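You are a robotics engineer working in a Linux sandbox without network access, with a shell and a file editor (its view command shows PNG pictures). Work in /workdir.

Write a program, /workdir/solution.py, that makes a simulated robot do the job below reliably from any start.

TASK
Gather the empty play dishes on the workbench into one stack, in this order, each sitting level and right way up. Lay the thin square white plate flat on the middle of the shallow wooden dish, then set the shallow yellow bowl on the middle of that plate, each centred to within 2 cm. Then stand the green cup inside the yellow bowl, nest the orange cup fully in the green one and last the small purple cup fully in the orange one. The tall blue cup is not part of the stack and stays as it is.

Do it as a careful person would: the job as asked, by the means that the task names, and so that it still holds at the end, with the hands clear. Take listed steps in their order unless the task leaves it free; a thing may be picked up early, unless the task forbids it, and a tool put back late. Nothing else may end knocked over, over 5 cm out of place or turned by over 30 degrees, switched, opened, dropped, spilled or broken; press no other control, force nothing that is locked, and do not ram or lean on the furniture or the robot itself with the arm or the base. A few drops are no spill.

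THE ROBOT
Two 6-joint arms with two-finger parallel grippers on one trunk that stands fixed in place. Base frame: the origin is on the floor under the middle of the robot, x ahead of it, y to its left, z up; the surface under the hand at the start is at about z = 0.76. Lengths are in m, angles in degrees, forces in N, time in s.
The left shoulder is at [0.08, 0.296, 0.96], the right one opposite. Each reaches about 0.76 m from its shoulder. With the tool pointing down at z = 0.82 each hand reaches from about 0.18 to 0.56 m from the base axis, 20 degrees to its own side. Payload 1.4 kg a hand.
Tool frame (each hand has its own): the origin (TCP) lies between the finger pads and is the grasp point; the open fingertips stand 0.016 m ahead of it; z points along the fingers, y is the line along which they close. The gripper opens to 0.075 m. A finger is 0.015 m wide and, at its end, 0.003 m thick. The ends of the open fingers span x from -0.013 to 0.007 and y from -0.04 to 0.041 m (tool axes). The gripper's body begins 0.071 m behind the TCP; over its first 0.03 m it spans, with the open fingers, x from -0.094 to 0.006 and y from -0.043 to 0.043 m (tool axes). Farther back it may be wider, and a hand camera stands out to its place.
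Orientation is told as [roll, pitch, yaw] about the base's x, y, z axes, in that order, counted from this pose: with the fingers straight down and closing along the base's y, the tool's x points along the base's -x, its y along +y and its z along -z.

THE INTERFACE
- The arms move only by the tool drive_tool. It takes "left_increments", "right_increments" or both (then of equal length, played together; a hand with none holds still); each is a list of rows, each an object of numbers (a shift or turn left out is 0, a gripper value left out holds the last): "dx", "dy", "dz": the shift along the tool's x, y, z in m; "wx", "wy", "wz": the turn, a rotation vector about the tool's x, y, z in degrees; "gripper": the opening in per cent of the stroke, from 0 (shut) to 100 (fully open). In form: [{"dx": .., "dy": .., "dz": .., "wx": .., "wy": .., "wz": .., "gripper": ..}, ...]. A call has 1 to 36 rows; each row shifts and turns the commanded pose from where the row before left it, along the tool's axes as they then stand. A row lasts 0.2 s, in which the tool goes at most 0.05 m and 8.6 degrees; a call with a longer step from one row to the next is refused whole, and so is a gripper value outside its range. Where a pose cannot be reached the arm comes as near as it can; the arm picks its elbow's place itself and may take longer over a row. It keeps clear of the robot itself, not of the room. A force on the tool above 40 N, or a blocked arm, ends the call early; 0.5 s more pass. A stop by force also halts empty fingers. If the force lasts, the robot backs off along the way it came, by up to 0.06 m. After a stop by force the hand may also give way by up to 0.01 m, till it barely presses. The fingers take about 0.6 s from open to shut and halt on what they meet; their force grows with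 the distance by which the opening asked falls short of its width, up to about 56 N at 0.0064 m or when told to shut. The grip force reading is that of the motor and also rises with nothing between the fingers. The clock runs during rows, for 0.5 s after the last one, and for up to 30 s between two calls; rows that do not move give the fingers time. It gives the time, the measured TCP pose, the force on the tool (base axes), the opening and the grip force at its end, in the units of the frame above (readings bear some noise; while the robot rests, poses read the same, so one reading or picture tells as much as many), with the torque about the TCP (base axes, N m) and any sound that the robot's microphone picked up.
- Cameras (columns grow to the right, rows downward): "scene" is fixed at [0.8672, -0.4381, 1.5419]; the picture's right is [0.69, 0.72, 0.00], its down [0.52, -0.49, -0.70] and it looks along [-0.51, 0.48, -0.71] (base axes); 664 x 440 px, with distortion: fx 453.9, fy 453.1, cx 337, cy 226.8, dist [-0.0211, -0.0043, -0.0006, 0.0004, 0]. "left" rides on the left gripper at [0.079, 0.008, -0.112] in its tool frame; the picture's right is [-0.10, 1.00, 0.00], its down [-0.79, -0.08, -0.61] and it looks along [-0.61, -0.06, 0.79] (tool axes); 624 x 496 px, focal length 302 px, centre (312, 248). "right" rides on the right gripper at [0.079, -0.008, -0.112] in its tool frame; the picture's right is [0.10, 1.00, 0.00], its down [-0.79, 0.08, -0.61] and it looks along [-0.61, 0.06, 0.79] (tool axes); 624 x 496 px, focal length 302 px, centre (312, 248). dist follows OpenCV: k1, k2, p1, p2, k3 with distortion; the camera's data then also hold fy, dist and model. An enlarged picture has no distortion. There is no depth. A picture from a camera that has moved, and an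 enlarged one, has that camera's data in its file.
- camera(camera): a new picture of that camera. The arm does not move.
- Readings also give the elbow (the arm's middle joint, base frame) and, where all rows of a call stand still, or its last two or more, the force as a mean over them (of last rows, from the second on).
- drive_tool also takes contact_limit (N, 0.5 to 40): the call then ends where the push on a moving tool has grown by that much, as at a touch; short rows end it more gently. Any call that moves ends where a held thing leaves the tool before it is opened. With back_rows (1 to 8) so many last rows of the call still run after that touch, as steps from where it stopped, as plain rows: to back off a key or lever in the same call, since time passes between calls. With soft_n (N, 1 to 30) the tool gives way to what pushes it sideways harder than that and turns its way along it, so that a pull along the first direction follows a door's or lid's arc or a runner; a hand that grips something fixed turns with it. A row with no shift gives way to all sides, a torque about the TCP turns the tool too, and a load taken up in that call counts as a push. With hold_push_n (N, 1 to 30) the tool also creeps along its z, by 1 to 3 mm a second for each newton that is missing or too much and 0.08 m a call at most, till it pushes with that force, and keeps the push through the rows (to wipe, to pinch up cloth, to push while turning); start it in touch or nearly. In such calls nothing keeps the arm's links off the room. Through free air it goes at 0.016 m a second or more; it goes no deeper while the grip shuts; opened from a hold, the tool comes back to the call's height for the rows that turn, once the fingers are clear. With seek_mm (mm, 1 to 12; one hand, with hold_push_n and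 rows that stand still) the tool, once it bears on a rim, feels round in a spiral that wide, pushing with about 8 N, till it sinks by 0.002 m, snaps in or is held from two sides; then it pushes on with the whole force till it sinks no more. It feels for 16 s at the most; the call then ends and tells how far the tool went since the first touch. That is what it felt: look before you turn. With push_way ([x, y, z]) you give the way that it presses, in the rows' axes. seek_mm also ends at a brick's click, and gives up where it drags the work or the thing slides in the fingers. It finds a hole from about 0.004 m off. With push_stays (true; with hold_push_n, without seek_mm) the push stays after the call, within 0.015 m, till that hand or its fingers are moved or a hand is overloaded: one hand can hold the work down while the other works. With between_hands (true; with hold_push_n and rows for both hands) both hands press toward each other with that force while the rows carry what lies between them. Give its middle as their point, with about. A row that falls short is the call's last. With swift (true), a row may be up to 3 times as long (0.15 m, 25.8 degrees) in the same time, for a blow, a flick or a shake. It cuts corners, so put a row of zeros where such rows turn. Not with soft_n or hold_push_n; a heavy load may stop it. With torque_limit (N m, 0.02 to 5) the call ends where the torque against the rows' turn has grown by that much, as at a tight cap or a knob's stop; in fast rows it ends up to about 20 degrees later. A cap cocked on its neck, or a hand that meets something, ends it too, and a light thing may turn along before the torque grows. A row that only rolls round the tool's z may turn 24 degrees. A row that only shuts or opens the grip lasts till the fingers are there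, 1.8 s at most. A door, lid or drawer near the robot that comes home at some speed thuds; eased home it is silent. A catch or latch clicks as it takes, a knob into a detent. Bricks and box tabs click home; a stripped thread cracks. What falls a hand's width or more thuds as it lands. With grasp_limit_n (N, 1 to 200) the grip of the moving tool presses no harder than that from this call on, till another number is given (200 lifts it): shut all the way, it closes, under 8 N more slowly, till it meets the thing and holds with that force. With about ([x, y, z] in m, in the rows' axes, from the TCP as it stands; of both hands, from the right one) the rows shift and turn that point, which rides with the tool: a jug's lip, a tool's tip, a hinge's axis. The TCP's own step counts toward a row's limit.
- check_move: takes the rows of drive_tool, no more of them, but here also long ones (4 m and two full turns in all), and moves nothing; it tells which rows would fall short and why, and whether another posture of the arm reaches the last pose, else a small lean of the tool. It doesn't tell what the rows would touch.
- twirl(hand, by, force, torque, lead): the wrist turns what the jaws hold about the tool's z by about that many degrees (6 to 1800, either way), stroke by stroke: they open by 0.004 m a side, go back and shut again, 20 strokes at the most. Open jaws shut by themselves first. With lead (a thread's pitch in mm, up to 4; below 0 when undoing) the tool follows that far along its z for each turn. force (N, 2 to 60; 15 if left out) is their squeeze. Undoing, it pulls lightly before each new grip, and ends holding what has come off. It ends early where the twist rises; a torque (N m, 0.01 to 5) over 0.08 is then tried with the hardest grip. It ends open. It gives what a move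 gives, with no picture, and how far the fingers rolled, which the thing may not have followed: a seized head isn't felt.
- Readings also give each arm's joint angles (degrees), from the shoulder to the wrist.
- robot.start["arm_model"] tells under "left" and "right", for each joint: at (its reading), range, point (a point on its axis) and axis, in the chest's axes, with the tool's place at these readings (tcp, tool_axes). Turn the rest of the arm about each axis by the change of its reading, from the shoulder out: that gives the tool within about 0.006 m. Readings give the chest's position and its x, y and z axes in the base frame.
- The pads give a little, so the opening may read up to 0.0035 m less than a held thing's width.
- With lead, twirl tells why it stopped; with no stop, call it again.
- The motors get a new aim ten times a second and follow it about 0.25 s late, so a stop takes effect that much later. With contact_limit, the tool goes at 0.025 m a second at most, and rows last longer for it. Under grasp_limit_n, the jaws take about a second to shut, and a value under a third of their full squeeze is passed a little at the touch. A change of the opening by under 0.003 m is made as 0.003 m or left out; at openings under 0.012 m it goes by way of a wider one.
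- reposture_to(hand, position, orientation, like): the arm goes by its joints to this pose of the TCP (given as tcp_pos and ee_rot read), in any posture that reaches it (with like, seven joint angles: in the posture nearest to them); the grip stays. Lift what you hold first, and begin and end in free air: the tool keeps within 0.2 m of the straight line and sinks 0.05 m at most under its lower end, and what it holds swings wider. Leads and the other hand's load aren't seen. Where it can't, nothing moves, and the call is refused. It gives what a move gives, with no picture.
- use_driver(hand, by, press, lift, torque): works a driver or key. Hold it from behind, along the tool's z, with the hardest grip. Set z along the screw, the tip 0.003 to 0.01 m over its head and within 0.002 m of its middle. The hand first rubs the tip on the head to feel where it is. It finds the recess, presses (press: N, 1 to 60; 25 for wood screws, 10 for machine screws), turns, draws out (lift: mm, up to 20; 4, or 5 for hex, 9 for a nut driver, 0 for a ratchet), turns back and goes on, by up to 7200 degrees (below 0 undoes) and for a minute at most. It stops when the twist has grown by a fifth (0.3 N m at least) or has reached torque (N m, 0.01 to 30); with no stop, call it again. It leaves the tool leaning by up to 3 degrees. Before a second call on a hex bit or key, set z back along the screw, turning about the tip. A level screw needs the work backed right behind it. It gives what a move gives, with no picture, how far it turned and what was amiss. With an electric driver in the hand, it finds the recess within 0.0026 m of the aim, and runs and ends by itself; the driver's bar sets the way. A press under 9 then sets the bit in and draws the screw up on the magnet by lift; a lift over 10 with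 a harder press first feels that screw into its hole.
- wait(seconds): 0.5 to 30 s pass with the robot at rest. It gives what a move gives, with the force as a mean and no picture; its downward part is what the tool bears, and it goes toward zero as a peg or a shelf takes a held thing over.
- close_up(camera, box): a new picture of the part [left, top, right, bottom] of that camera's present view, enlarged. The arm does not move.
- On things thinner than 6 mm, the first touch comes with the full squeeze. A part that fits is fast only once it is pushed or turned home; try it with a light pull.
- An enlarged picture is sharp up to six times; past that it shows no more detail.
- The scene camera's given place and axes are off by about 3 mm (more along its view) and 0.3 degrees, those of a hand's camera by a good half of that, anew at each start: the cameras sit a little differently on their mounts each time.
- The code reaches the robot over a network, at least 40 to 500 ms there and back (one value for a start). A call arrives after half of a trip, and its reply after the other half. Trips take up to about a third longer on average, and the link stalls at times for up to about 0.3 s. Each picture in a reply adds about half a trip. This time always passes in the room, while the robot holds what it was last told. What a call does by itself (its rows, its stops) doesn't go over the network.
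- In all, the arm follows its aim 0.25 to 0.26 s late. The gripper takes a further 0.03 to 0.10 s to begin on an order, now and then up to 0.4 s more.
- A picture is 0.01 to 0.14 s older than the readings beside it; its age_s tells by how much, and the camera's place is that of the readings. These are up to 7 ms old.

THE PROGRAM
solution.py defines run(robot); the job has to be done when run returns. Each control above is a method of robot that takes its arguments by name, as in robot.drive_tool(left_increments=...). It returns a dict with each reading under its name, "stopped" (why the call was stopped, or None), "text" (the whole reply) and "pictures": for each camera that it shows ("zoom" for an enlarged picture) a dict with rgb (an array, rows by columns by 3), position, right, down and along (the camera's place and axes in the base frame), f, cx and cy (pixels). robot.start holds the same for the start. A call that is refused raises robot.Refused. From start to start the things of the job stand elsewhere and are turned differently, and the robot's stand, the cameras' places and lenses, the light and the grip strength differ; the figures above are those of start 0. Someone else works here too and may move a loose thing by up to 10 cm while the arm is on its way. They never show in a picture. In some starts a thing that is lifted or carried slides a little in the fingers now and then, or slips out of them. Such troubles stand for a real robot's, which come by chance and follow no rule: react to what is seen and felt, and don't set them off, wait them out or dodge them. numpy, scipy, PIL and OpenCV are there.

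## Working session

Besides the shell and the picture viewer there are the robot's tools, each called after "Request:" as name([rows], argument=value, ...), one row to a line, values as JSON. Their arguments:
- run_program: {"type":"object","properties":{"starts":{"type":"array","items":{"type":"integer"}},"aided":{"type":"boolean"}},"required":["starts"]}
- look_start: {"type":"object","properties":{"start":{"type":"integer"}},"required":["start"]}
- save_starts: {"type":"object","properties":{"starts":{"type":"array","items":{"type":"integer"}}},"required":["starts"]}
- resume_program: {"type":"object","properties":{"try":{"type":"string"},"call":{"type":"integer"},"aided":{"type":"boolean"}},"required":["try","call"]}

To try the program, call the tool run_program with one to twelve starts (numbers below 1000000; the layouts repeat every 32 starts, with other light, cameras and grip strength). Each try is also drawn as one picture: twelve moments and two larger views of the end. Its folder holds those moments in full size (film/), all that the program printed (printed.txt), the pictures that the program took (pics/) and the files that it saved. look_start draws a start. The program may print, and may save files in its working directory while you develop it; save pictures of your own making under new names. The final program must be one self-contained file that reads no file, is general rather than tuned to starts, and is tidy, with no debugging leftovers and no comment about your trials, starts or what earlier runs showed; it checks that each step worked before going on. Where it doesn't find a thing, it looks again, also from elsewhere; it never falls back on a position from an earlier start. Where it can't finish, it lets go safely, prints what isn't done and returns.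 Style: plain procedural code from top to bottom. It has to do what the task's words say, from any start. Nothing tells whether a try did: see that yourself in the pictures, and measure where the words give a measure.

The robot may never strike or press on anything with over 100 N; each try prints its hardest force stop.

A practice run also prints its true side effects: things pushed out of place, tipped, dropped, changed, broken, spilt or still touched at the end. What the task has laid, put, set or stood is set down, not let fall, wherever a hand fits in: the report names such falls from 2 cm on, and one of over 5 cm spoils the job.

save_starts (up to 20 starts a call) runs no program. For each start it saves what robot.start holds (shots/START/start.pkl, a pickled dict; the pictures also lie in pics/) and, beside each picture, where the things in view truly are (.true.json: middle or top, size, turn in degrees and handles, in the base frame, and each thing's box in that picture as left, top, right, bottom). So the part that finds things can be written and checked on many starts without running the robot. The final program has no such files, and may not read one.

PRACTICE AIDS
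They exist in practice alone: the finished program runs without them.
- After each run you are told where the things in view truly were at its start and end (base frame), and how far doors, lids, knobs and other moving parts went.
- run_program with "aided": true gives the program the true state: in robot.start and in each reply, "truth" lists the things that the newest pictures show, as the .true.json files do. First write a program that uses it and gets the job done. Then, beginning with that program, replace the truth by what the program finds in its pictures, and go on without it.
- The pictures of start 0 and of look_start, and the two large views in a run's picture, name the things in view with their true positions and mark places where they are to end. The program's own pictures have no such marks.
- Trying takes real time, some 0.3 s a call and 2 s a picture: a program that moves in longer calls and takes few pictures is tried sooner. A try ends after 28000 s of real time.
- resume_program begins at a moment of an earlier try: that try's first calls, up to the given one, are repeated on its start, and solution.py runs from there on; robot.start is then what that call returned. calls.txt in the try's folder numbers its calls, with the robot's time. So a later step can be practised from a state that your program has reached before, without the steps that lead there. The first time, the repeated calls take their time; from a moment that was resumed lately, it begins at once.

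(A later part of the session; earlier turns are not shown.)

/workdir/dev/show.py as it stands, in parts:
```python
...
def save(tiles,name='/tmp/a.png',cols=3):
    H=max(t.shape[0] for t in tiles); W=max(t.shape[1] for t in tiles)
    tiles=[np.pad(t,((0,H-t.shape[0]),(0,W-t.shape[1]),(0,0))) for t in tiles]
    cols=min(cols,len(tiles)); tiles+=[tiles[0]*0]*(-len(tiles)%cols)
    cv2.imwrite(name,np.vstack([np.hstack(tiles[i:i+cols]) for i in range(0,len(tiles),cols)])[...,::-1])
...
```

Request:
run_program(starts=[355,356,357,358,359,360,361,362,363,364,365])

```text
start 355: the program ran to its end; ended at 346 s after 194 calls; force stops 0; side effects: none; picture: runs/072_start355/film.png
truly, at the start (base frame, m): art tile middle [0.55, -0.3, 0.862], turned 90.0 degrees; coin dish middle [0.523, -0.124, 0.766], turned 79.0 degrees; bubble trough middle [0.557, 0.13, 0.781], turned -89.0 degrees; big nesting cup middle [0.391, 0.203, 0.79], turned -60.0 degrees; bubble cup top [0.557, 0.13, 0.764], turned -89.0 degrees; middle nesting cup middle [0.378, -0.177, 0.788], turned 160.0 degrees; nest cup top [0.391, 0.203, 0.764], turned -60.0 degrees; small nesting cup middle [0.442, 0.021, 0.786], turned 29.0 degrees; nest cup top [0.378, -0.177, 0.764], turned 160.0 degrees; plastic cup middle [0.55, -0.3, 0.81], turned 90.0 degrees
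truly, at the end (base frame, m): art tile middle [0.53, -0.125, 0.766], turned 170.0 degrees; coin dish middle [0.523, -0.124, 0.766], turned 79.0 degrees; bubble trough middle [0.532, -0.123, 0.789], turned -116.0 degrees; big nesting cup middle [0.532, -0.123, 0.807], turned -64.0 degrees; bubble cup top [0.532, -0.123, 0.772], turned -116.0 degrees; middle nesting cup middle [0.533, -0.123, 0.808], turned -100.0 degrees; nest cup top [0.532, -0.124, 0.78], turned -64.0 degrees; small nesting cup middle [0.533, -0.121, 0.81], turned 6.0 degrees; nest cup top [0.533, -0.123, 0.784], turned -100.0 degrees; plastic cup middle [0.55, -0.3, 0.81], turned 90.0 degrees
truly, parts that move: disc polisher lid turns from 0 (shut) to 100 (open) degrees: -0 at the start, -0 to -0 on the way, -0 at the end; cell tester test button slides from 0 (shut) to 3 (open) mm: -0 at the start, -0 to -0 on the way, -0 at the end; disc polisher crank turns from 0 (shut) to 360 (open) degrees: 0 at the start, 0 to 0 on the way, 0 at the end; cell tester contact flap turns from 0 (shut) to 115 (open) degrees: -0 at the start, -0 to -0 on the way, -0 at the end; orange bench drawer slides from 0 (shut) to 400 (open) mm: 0 at the start, 0 to 0 on the way, 0 at the end; toy safe door turns from 0 (shut) to 110 (open) degrees: 0 at the start, 0 to 0 on the way, 0 at the end; toy safe number button slides from 0 (shut) to 3 (open) mm: -0 at the start, -0 to -0 on the way, -0 at the end; counting coin bank reset button slides from 0 (shut) to 3 (open) mm: -0 at the start, -0 to -0 on the way, -0 at the end
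Trying again: the green is not where it was.
The stack is complete.

start 356: the program ran to its end; ended at 400 s after 231 calls; force stops 0; side effects: none; picture: runs/072_start356/film.png
truly, at the start (base frame, m): art tile middle [0.55, -0.25, 0.862], turned 90.0 degrees; coin dish middle [0.572, -0.088, 0.766], turned 13.0 degrees; bubble trough middle [0.613, 0.167, 0.781], turned 9.0 degrees; big nesting cup middle [0.464, 0.353, 0.79], turned 98.0 degrees; bubble cup top [0.613, 0.167, 0.764], turned 9.0 degrees; middle nesting cup middle [0.411, -0.099, 0.788], turned -75.0 degrees; nest cup top [0.464, 0.353, 0.764], turned 98.0 degrees; small nesting cup middle [0.391, 0.126, 0.786], turned 161.0 degrees; nest cup top [0.411, -0.099, 0.764], turned -75.0 degrees; plastic cup middle [0.55, -0.25, 0.81], turned 90.0 degrees
truly, at the end (base frame, m): art tile middle [0.567, -0.098, 0.766], turned 108.0 degrees; coin dish middle [0.572, -0.088, 0.766], turned 13.0 degrees; bubble trough middle [0.567, -0.101, 0.789], turned -50.0 degrees; big nesting cup middle [0.568, -0.101, 0.807], turned -14.0 degrees; bubble cup top [0.567, -0.101, 0.772], turned -50.0 degrees; middle nesting cup middle [0.567, -0.1, 0.809], turned -6.0 degrees; nest cup top [0.567, -0.102, 0.781], turned -14.0 degrees; small nesting cup middle [0.567, -0.098, 0.811], turned 144.0 degrees; nest cup top [0.567, -0.101, 0.785], turned -6.0 degrees
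truly, parts that move: disc polisher lid turns from 0 (shut) to 100 (open) degrees: -0 at the start, -0 to -0 on the way, -0 at the end; counting coin bank reset button slides from 0 (shut) to 3 (open) mm: -0 at the start, -0 to -0 on the way, -0 at the end; disc polisher crank turns from 0 (shut) to 360 (open) degrees: 0 at the start, 0 to 0 on the way, 0 at the end; cell tester test button slides from 0 (shut) to 3 (open) mm: -0 at the start, -0 to -0 on the way, -0 at the end; cell tester contact flap turns from 0 (shut) to 115 (open) degrees: -0 at the start, -0 to -0 on the way, -0 at the end; orange bench drawer slides from 0 (shut) to 400 (open) mm: 0 at the start, 0 to 0 on the way, 0 at the end; toy safe number button slides from 0 (shut) to 3 (open) mm: -0 at the start, -0 to -0 on the way, -0 at the end; circuit board contact flap turns from 0 (shut) to 115 (open) degrees: -0 at the start, -0 to -0 on the way, -0 at the end
The stack is complete.

start 357: the program ran to its end; ended at 375 s after 218 calls; force stops 0; side effects: none; picture: runs/072_start357/film.png
truly, at the start (base frame, m): art tile middle [0.6, -0.25, 0.862], turned 90.0 degrees; coin dish middle [0.552, 0.117, 0.766], turned 8.0 degrees; bubble trough middle [0.565, 0.394, 0.781], turned -78.0 degrees; big nesting cup middle [0.433, 0.398, 0.79], turned -66.0 degrees; bubble cup top [0.565, 0.394, 0.764], turned -78.0 degrees; middle nesting cup middle [0.412, 0.178, 0.788], turned 12.0 degrees; nest cup top [0.433, 0.398, 0.764], turned -66.0 degrees; small nesting cup middle [0.489, 0.279, 0.786], turned 23.0 degrees; nest cup top [0.412, 0.178, 0.764], turned 12.0 degrees; plastic cup middle [0.6, -0.25, 0.81], turned 90.0 degrees; rechargeable cell middle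 [0.697, -0.345, 0.791], turned -90.0 degrees
truly, at the end (base frame, m): art tile middle [0.556, 0.108, 0.766], turned -162.0 degrees; coin dish middle [0.552, 0.117, 0.766], turned 8.0 degrees; bubble trough middle [0.556, 0.107, 0.789], turned -89.0 degrees; big nesting cup middle [0.555, 0.108, 0.807], turned -11.0 degrees; middle nesting cup middle [0.554, 0.107, 0.809], turned 95.0 degrees; small nesting cup middle [0.553, 0.108, 0.811], turned 74.0 degrees
truly, parts that move: cell tester test button slides from 0 (shut) to 3 (open) mm: -0 at the start, -0 to -0 on the way, -0 at the end; cell tester contact flap turns from 0 (shut) to 115 (open) degrees: -0 at the start, -0 to -0 on the way, -0 at the end; disc polisher crank turns from 0 (shut) to 360 (open) degrees: 0 at the start, 0 to 0 on the way, 0 at the end; disc polisher lid turns from 0 (shut) to 100 (open) degrees: -0 at the start, -0 to -0 on the way, -0 at the end; orange bench drawer slides from 0 (shut) to 400 (open) mm: 0 at the start, 0 to 0 on the way, 0 at the end; circuit board contact flap turns from 0 (shut) to 115 (open) degrees: -0 at the start, -0 to -0 on the way, -0 at the end; toy safe number button slides from 0 (shut) to 3 (open) mm: -0 at the start, -0 to -0 on the way, -0 at the end; counting coin bank reset button slides from 0 (shut) to 3 (open) mm: -0 at the start, -0 to -0 on the way, -0 at the end
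The stack is complete.

start 358: the program ran to its end; ended at 412 s after 221 calls; force stops 0; side effects: none; picture: runs/072_start358/film.png
truly, at the start (base frame, m): art tile middle [0.6, -0.3, 0.862], turned 90.0 degrees; coin dish middle [0.562, 0.05, 0.766], turned 113.0 degrees; bubble trough middle [0.592, 0.337, 0.781], turned -159.0 degrees; big nesting cup middle [0.465, 0.34, 0.79], turned 88.0 degrees; bubble cup top [0.592, 0.337, 0.764], turned -159.0 degrees; middle nesting cup middle [0.416, 0.054, 0.788], turned 160.0 degrees; nest cup top [0.465, 0.34, 0.764], turned 88.0 degrees; small nesting cup middle [0.428, 0.251, 0.786], turned 13.0 degrees; plastic cup middle [0.6, -0.3, 0.81], turned 90.0 degrees
truly, at the end (base frame, m): art tile middle [0.57, 0.051, 0.766], turned -148.0 degrees; coin dish middle [0.562, 0.05, 0.766], turned 113.0 degrees; bubble trough middle [0.57, 0.05, 0.789], turned 134.0 degrees; big nesting cup middle [0.57, 0.051, 0.806], turned 108.0 degrees; bubble cup top [0.57, 0.05, 0.772], turned 134.0 degrees; middle nesting cup middle [0.571, 0.052, 0.808], turned 121.0 degrees; nest cup top [0.569, 0.049, 0.78], turned 108.0 degrees; small nesting cup middle [0.571, 0.054, 0.81], turned 71.0 degrees; nest cup top [0.57, 0.051, 0.784], turned 121.0 degrees
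truly, parts that move: cell tester test button slides from 0 (shut) to 3 (open) mm: -0 at the start, -0 to -0 on the way, -0 at the end; cell tester contact flap turns from 0 (shut) to 115 (open) degrees: -0 at the start, -0 to -0 on the way, -0 at the end; disc polisher crank turns from 0 (shut) to 360 (open) degrees: 0 at the start, 0 to 0 on the way, 0 at the end; disc polisher lid turns from 0 (shut) to 100 (open) degrees: -0 at the start, -0 to -0 on the way, -0 at the end; orange bench drawer slides from 0 (shut) to 400 (open) mm: 0 at the start, 0 to 0 on the way, 0 at the end; circuit board contact flap turns from 0 (shut) to 115 (open) degrees: -0 at the start, -0 to -0 on the way, -0 at the end; toy safe door turns from 0 (shut) to 110 (open) degrees: 0 at the start, 0 to 0 on the way, 0 at the end; toy safe number button slides from 0 (shut) to 3 (open) mm: -0 at the start, -0 to -0 on the way, -0 at the end
The stack is complete.

start 359: the program ran to its end; ended at 415 s after 217 calls; force stops 0; side effects: none; picture: runs/072_start359/film.png
truly, at the start (base frame, m): art tile middle [0.5, -0.25, 0.862], turned 90.0 degrees; coin dish middle [0.46, -0.084, 0.766], turned 90.0 degrees; bubble trough middle [0.479, 0.067, 0.781], turned -67.0 degrees; big nesting cup middle [0.331, 0.151, 0.79], turned 25.0 degrees; bubble cup top [0.479, 0.067, 0.764], turned -67.0 degrees; middle nesting cup middle [0.315, -0.09, 0.788], turned 138.0 degrees; nest cup top [0.331, 0.151, 0.764], turned 25.0 degrees; small nesting cup middle [0.317, 0.033, 0.786], turned 2.0 degrees; nest cup top [0.315, -0.09, 0.764], turned 138.0 degrees; plastic cup middle [0.5, -0.25, 0.81], turned 90.0 degrees; game disc middle [0.64, 0.066, 0.791],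 turned -90.0 degrees; disc stand middle [0.64, 0.066, 0.778], turned 90.0 degrees; rechargeable cell middle [0.597, -0.345, 0.791], turned -90.0 degrees; circuit board contact flap middle [0.66, -0.452, 0.83], turned to -0.0 degrees (shut 0.0, open 115.0)
truly, at the end (base frame, m): art tile middle [0.455, -0.082, 0.766], turned 81.0 degrees; coin dish middle [0.46, -0.084, 0.766], turned 90.0 degrees; bubble trough middle [0.453, -0.082, 0.789], turned -69.0 degrees; big nesting cup middle [0.453, -0.081, 0.807], turned -18.0 degrees; middle nesting cup middle [0.453, -0.083, 0.809], turned -147.0 degrees; nest cup top [0.453, -0.082, 0.781], turned -18.0 degrees; small nesting cup middle [0.452, -0.084, 0.811], turned 6.0 degrees; nest cup top [0.452, -0.083, 0.785], turned -147.0 degrees; plastic cup middle [0.503, -0.253, 0.81], turned 97.0 degrees
truly, parts that move: circuit board contact flap turns from 0 (shut) to 115 (open) degrees: -0 at the start, -0 to -0 on the way, -0 at the end; cell tester test button slides from 0 (shut) to 3 (open) mm: -0 at the start, -0 to -0 on the way, -0 at the end; disc polisher crank turns from 0 (shut) to 360 (open) degrees: 0 at the start, 0 to 0 on the way, 0 at the end; cell tester contact flap turns from 0 (shut) to 115 (open) degrees: -0 at the start, -0 to -0 on the way, -0 at the end; disc polisher lid turns from 0 (shut) to 100 (open) degrees: -0 at the start, -0 to -0 on the way, -0 at the end; orange bench drawer slides from 0 (shut) to 400 (open) mm: 0 at the start, 0 to 0 on the way, 0 at the end; counting coin bank reset button slides from 0 (shut) to 3 (open) mm: -0 at the start, -0 to -0 on the way, -0 at the end
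The stack is complete.

start 360: the program ran to its end; ended at 380 s after 204 calls; force stops 0; side effects: none; picture: runs/072_start360/film.png
truly, at the start (base frame, m): art tile middle [0.6, -0.2, 0.862], turned 90.0 degrees; coin dish middle [0.534, 0.059, 0.766], turned 13.0 degrees; bubble trough middle [0.598, 0.389, 0.781], turned -162.0 degrees; big nesting cup middle [0.442, 0.508, 0.79], turned -49.0 degrees; bubble cup top [0.598, 0.389, 0.764], turned -162.0 degrees; middle nesting cup middle [0.452, 0.352, 0.788], turned -173.0 degrees; nest cup top [0.442, 0.508, 0.764], turned -49.0 degrees; small nesting cup middle [0.543, 0.273, 0.786], turned 90.0 degrees; nest cup top [0.452, 0.352, 0.764], turned -173.0 degrees; plastic cup middle [0.6, -0.2, 0.81], turned 90.0 degrees; rechargeable cell middle [0.697, -0.295, 0.791], turned -90.0 degrees; cell tester test button middle [0.71, -0.2, 0.789], slid to -0.0 (shut 0.0, open 0.003); rechargeable cell middle [0.739, -0.295, 0.791], turned -90.0 degrees; circuit board contact flap middle [0.76, -0.402, 0.83], turned to -0.0 degrees (shut 0.0, open 115.0); cell rack middle [0.76, -0.295, 0.769], turned -90.0 degrees; cell tester middle [0.75, -0.2, 0.798], turned -90.0 degrees
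truly, at the end (base frame, m): art tile middle [0.537, 0.058, 0.766], turned 98.0 degrees; coin dish middle [0.534, 0.059, 0.766], turned 13.0 degrees; bubble trough middle [0.539, 0.059, 0.789], turned 156.0 degrees; big nesting cup middle [0.539, 0.059, 0.807], turned -115.0 degrees; bubble cup top [0.539, 0.059, 0.772], turned 156.0 degrees; middle nesting cup middle [0.538, 0.06, 0.809], turned -127.0 degrees; nest cup top [0.539, 0.059, 0.781], turned -115.0 degrees; small nesting cup middle [0.538, 0.061, 0.811], turned 95.0 degrees; nest cup top [0.538, 0.06, 0.785], turned -127.0 degrees
truly, parts that move: cell tester test button slides from 0 (shut) to 3 (open) mm: -0 at the start, -0 to -0 on the way, -0 at the end; circuit board contact flap turns from 0 (shut) to 115 (open) degrees: -0 at the start, -0 to -0 on the way, -0 at the end; cell tester contact flap turns from 0 (shut) to 115 (open) degrees: -0 at the start, -0 to -0 on the way, -0 at the end; disc polisher crank turns from 0 (shut) to 360 (open) degrees: 0 at the start, 0 to 0 on the way, 0 at the end; disc polisher lid turns from 0 (shut) to 100 (open) degrees: -0 at the start, -0 to -0 on the way, -0 at the end; orange bench drawer slides from 0 (shut) to 400 (open) mm: 0 at the start, 0 to 0 on the way, 0 at the end; toy safe number button slides from 0 (shut) to 3 (open) mm: -0 at the start, -0 to -0 on the way, -0 at the end
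Trying again: the green is not where it was.
The stack is complete.

start 361: the program ran to its end; ended at 475 s after 230 calls; force stops 0; side effects: none; picture: runs/072_start361/film.png
truly, at the start (base frame, m): art tile middle [0.55, -0.25, 0.862], turned 90.0 degrees; coin dish middle [0.53, -0.009, 0.766], turned 162.0 degrees; bubble trough middle [0.554, 0.225, 0.781], turned 170.0 degrees; big nesting cup middle [0.428, 0.395, 0.79], turned -7.0 degrees; bubble cup top [0.554, 0.225, 0.764], turned 170.0 degrees; middle nesting cup middle [0.392, 0.166, 0.788], turned 35.0 degrees; nest cup top [0.428, 0.395, 0.764], turned -7.0 degrees; small nesting cup middle [0.367, 0.296, 0.786], turned -4.0 degrees; nest cup top [0.392, 0.166, 0.764], turned 35.0 degrees; plastic cup middle [0.55, -0.25, 0.81], turned 90.0 degrees; rechargeable cell middle [0.647, -0.345, 0.791], turned -90.0 degrees
truly, at the end (base frame, m): art tile middle [0.536, 0.003, 0.766], turned 70.0 degrees; coin dish middle [0.53, -0.009, 0.766], turned 162.0 degrees; bubble trough middle [0.533, -0.002, 0.789], turned 115.0 degrees; big nesting cup middle [0.533, -0.002, 0.807], turned 51.0 degrees; bubble cup top [0.533, -0.002, 0.772], turned 115.0 degrees; middle nesting cup middle [0.533, -0.001, 0.809], turned 122.0 degrees; nest cup top [0.533, -0.003, 0.781], turned 51.0 degrees; small nesting cup middle [0.534, 0.0, 0.811], turned 71.0 degrees; nest cup top [0.533, -0.002, 0.784], turned 122.0 degrees
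truly, parts that move: cell tester test button slides from 0 (shut) to 3 (open) mm: -0 at the start, -0 to -0 on the way, -0 at the end; circuit board contact flap turns from 0 (shut) to 115 (open) degrees: -0 at the start, -0 to -0 on the way, -0 at the end; cell tester contact flap turns from 0 (shut) to 115 (open) degrees: -0 at the start, -0 to -0 on the way, -0 at the end; disc polisher crank turns from 0 (shut) to 360 (open) degrees: 0 at the start, 0 to 0 on the way, 0 at the end; disc polisher lid turns from 0 (shut) to 100 (open) degrees: -0 at the start, -0 to -0 on the way, -0 at the end; circuit board power switch turns from 0 (shut) to 50 (open) degrees: -0 at the start, -0 to -0 on the way, -0 at the end; orange bench drawer slides from 0 (shut) to 400 (open) mm: 0 at the start, 0 to 0 on the way, 0 at the end; toy safe door turns from 0 (shut) to 110 (open) degrees: 0 at the start, 0 to 0 on the way, 0 at the end
Trying again: the purple is not where it was.
The stack is complete.

start 362: the program ran to its end; ended at 352 s after 189 calls; force stops 0; side effects: none; picture: runs/072_start362/film.png
truly, at the start (base frame, m): art tile middle [0.55, -0.25, 0.862], turned 90.0 degrees; coin dish middle [0.519, -0.071, 0.766], turned -67.0 degrees; bubble trough middle [0.55, 0.11, 0.781], turned 90.0 degrees; big nesting cup middle [0.48, 0.234, 0.79], turned -80.0 degrees; bubble cup top [0.55, 0.11, 0.764], turned 90.0 degrees; middle nesting cup middle [0.357, -0.028, 0.788], turned 82.0 degrees; nest cup top [0.48, 0.234, 0.764], turned -80.0 degrees; small nesting cup middle [0.374, 0.08, 0.786], turned -99.0 degrees; nest cup top [0.357, -0.028, 0.764], turned 82.0 degrees; plastic cup middle [0.55, -0.25, 0.81], turned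 90.0 degrees
truly, at the end (base frame, m): art tile middle [0.524, -0.074, 0.766], turned 115.0 degrees; coin dish middle [0.518, -0.069, 0.766], turned -67.0 degrees; bubble trough middle [0.523, -0.081, 0.789], turned 54.0 degrees; big nesting cup middle [0.523, -0.08, 0.807], turned -38.0 degrees; middle nesting cup middle [0.523, -0.081, 0.809], turned 110.0 degrees; nest cup top [0.523, -0.081, 0.781], turned -38.0 degrees; small nesting cup middle [0.522, -0.082, 0.811], turned -120.0 degrees; nest cup top [0.523, -0.081, 0.785], turned 110.0 degrees
truly, parts that move: disc polisher lid turns from 0 (shut) to 100 (open) degrees: -0 at the start, -0 to -0 on the way, -0 at the end; counting coin bank reset button slides from 0 (shut) to 3 (open) mm: -0 at the start, -0 to -0 on the way, -0 at the end; disc polisher crank turns from 0 (shut) to 360 (open) degrees: 0 at the start, 0 to 0 on the way, 0 at the end; cell tester test button slides from 0 (shut) to 3 (open) mm: -0 at the start, -0 to -0 on the way, -0 at the end; cell tester contact flap turns from 0 (shut) to 115 (open) degrees: -0 at the start, -0 to -0 on the way, -0 at the end; orange bench drawer slides from 0 (shut) to 400 (open) mm: 0 at the start, 0 to 0 on the way, 0 at the end; toy safe door turns from 0 (shut) to 110 (open) degrees: 0 at the start, 0 to 0 on the way, 0 at the end; yellow bench drawer slides from 0 (shut) to 400 (open) mm: 0 at the start, 0 to 0 on the way, 0 at the end
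The stack is complete.

start 363: the program ran to its end; ended at 337 s after 195 calls; force stops 0; side effects: none; picture: runs/072_start363/film.png
truly, at the start (base frame, m): art tile middle [0.55, -0.25, 0.862], turned 90.0 degrees; coin dish middle [0.506, 0.174, 0.766], turned -94.0 degrees; bubble trough middle [0.549, 0.31, 0.781], turned -177.0 degrees; big nesting cup middle [0.409, 0.329, 0.79], turned -169.0 degrees; bubble cup top [0.549, 0.31, 0.764], turned -177.0 degrees; middle nesting cup middle [0.372, 0.087, 0.788], turned 46.0 degrees; nest cup top [0.409, 0.329, 0.764], turned -169.0 degrees; small nesting cup middle [0.376, 0.229, 0.786], turned 152.0 degrees; nest cup top [0.372, 0.087, 0.764], turned 46.0 degrees; plastic cup middle [0.55, -0.25, 0.81], turned 90.0 degrees; rechargeable cell middle [0.647, -0.345, 0.791], turned -90.0 degrees; game disc middle [0.69, 0.249, 0.791], turned -90.0 degrees; cell tester test button middle [0.66, -0.25, 0.789], slid to -0.0 (shut 0.0, open 0.003); rechargeable cell middle [0.689, -0.345, 0.791], turned -90.0 degrees
truly, at the end (base frame, m): art tile middle [0.506, 0.176, 0.766], turned 83.0 degrees; coin dish middle [0.506, 0.174, 0.766], turned -94.0 degrees; bubble trough middle [0.511, 0.176, 0.789], turned 155.0 degrees; big nesting cup middle [0.512, 0.176, 0.807], turned -118.0 degrees; middle nesting cup middle [0.512, 0.177, 0.808], turned 34.0 degrees; small nesting cup middle [0.513, 0.176, 0.81], turned -18.0 degrees
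truly, parts that move: cell tester test button slides from 0 (shut) to 3 (open) mm: -0 at the start, -0 to -0 on the way, -0 at the end; cell tester contact flap turns from 0 (shut) to 115 (open) degrees: -0 at the start, -0 to -0 on the way, -0 at the end; disc polisher lid turns from 0 (shut) to 100 (open) degrees: -0 at the start, -0 to -0 on the way, -0 at the end; disc polisher crank turns from 0 (shut) to 360 (open) degrees: 0 at the start, 0 to 0 on the way, 0 at the end; orange bench drawer slides from 0 (shut) to 400 (open) mm: 0 at the start, 0 to 0 on the way, 0 at the end; toy safe door turns from 0 (shut) to 110 (open) degrees: 0 at the start, 0 to 0 on the way, 0 at the end; toy safe number button slides from 0 (shut) to 3 (open) mm: -0 at the start, -0 to -0 on the way, -0 at the end; counting coin bank reset button slides from 0 (shut) to 3 (open) mm: -0 at the start, -0 to -0 on the way, -0 at the end
The stack is complete.

start 364: the program ran to its end; ended at 390 s after 224 calls; force stops 0; side effects: none; picture: runs/072_start364/film.png
truly, at the start (base frame, m): art tile middle [0.6, -0.25, 0.862], turned 90.0 degrees; coin dish middle [0.566, 0.007, 0.766], turned -121.0 degrees; bubble trough middle [0.593, 0.246, 0.781], turned -121.0 degrees; big nesting cup middle [0.511, 0.403, 0.79], turned 104.0 degrees; bubble cup top [0.593, 0.246, 0.764], turned -121.0 degrees; middle nesting cup middle [0.421, 0.08, 0.788], turned -4.0 degrees; nest cup top [0.511, 0.403, 0.764], turned 104.0 degrees; small nesting cup middle [0.422, 0.179, 0.786], turned 133.0 degrees; plastic cup middle [0.6, -0.25, 0.81], turned 90.0 degrees
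truly, at the end (base frame, m): art tile middle [0.566, 0.002, 0.766], turned 55.0 degrees; coin dish middle [0.566, 0.007, 0.766], turned -121.0 degrees; bubble trough middle [0.566, 0.005, 0.789], turned -145.0 degrees; big nesting cup middle [0.566, 0.005, 0.807], turned 103.0 degrees; middle nesting cup middle [0.566, 0.003, 0.809], turned -73.0 degrees; nest cup top [0.565, 0.005, 0.78], turned 103.0 degrees; small nesting cup middle [0.567, 0.002, 0.81], turned 32.0 degrees; nest cup top [0.566, 0.004, 0.784], turned -73.0 degrees
truly, parts that move: cell tester test button slides from 0 (shut) to 3 (open) mm: -0 at the start, -0 to -0 on the way, -0 at the end; circuit board contact flap turns from 0 (shut) to 115 (open) degrees: -0 at the start, -0 to -0 on the way, -0 at the end; cell tester contact flap turns from 0 (shut) to 115 (open) degrees: -0 at the start, -0 to -0 on the way, -0 at the end; disc polisher lid turns from 0 (shut) to 100 (open) degrees: -0 at the start, -0 to -0 on the way, -0 at the end; disc polisher crank turns from 0 (shut) to 360 (open) degrees: 0 at the start, 0 to 0 on the way, 0 at the end; orange bench drawer slides from 0 (shut) to 400 (open) mm: 0 at the start, 0 to 0 on the way, 0 at the end; toy safe number button slides from 0 (shut) to 3 (open) mm: -0 at the start, -0 to -0 on the way, -0 at the end; counting coin bank reset button slides from 0 (shut) to 3 (open) mm: -0 at the start, -0 to -0 on the way, -0 at the end
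The stack is complete.

start 365: the program ran to its end; ended at 465 s after 259 calls; force stops 0; side effects: none; picture: runs/072_start365/film.png
truly, at the start (base frame, m): art tile middle [0.6, -0.3, 0.862], turned 90.0 degrees; coin dish middle [0.595, -0.114, 0.766], turned 1.0 degrees; bubble trough middle [0.6, 0.189, 0.781], turned 90.0 degrees; big nesting cup middle [0.499, 0.367, 0.79], turned 66.0 degrees; bubble cup top [0.6, 0.189, 0.764], turned 90.0 degrees; middle nesting cup middle [0.427, -0.051, 0.788], turned -120.0 degrees; nest cup top [0.499, 0.367, 0.764], turned 66.0 degrees; small nesting cup middle [0.5, 0.075, 0.786], turned 51.0 degrees; nest cup top [0.427, -0.051, 0.764], turned -120.0 degrees; plastic cup middle [0.6, -0.3, 0.81], turned 90.0 degrees
truly, at the end (base frame, m): art tile middle [0.606, -0.118, 0.766], turned -172.0 degrees; coin dish middle [0.595, -0.114, 0.766], turned 1.0 degrees; bubble trough middle [0.608, -0.114, 0.789], turned 118.0 degrees; big nesting cup middle [0.608, -0.115, 0.807], turned 24.0 degrees; bubble cup top [0.608, -0.114, 0.772], turned 118.0 degrees; middle nesting cup middle [0.609, -0.116, 0.809], turned -77.0 degrees; nest cup top [0.608, -0.113, 0.781], turned 24.0 degrees; small nesting cup middle [0.609, -0.117, 0.811], turned 20.0 degrees; nest cup top [0.609, -0.115, 0.785], turned -77.0 degrees
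truly, parts that move: cell tester test button slides from 0 (shut) to 3 (open) mm: -0 at the start, -0 to -0 on the way, -0 at the end; disc polisher crank turns from 0 (shut) to 360 (open) degrees: 0 at the start, 0 to 0 on the way, 0 at the end; cell tester contact flap turns from 0 (shut) to 115 (open) degrees: -0 at the start, -0 to -0 on the way, -0 at the end; disc polisher lid turns from 0 (shut) to 100 (open) degrees: -0 at the start, -0 to -0 on the way, -0 at the end; orange bench drawer slides from 0 (shut) to 400 (open) mm: 0 at the start, 0 to 0 on the way, 0 at the end; toy safe number button slides from 0 (shut) to 3 (open) mm: -0 at the start, -0 to -0 on the way, -0 at the end; toy safe door turns from 0 (shut) to 110 (open) degrees: 0 at the start, 0 to 0 on the way, 0 at the end; circuit board contact flap turns from 0 (shut) to 115 (open) degrees: -0 at the start, -0 to -0 on the way, -0 at the end
Trying again: the bowl is not where it was.
The stack is complete.
```

```bash
cd /workdir; for d in runs/07[012]_start*; do cmp -s solution.py $d/solution.py || echo "differs $d"; done; ls -d runs/07[012]_start* | wc -l; grep -n "open(\|DBG\|truth\|pickle" solution.py; grep -h "Trying\|Not done\|Could" runs/07[012]_start*/printed.txt | sort | uniq -c; grep -l "Trying" runs/07[012]_start*/printed.txt | wc -l; python3 - <<'EOF'
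import glob
from PIL import Image, ImageDraw
ds=sorted(glob.glob('runs/07[12]_start*'))
W,H=300,250
im=Image.new('RGB',(6*W,4*H))
for i,d in enumerate(ds):
    a=Image.open(sorted(glob.glob(d+'/pics/*_zoom.png'))[-1]).convert('RGB'); w,h=a.size
    ch=int(h*0.85); cw=int(ch*W/H)
    a=a.crop(((w-cw)//2,(h-ch)//2,(w+cw)//2,(h+ch)//2)).resize((W,H))
    ImageDraw.Draw(a).text((4,4),d.split('start')[-1],fill=(255,255,255))
    im.paste(a,((i%6)*W,(i//6)*H))
im.save('/tmp/ends.png')
EOF
```

```text
32
      2 Trying again: the bowl is not where it was.
      5 Trying again: the green is not where it was.
      3 Trying again: the orange is not where it was.
      1 Trying again: the plate is not where it was.
      4 Trying again: the purple is not where it was.
15
```

View /tmp/ends.png

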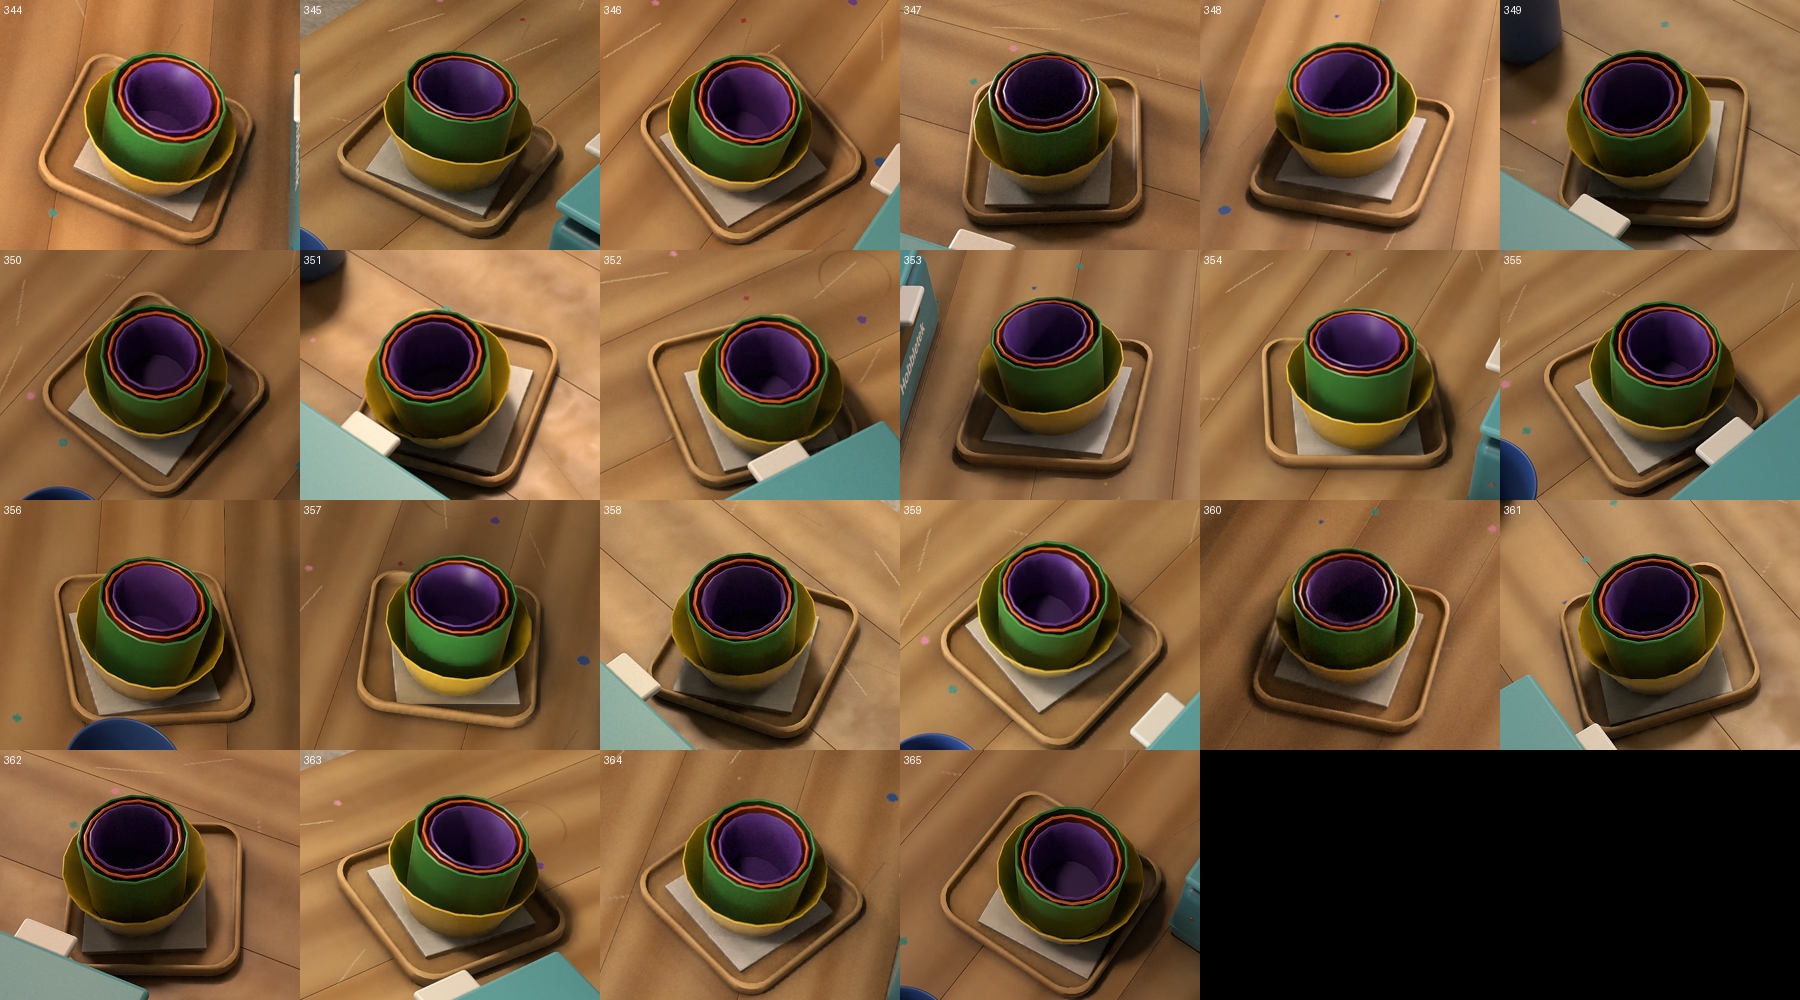

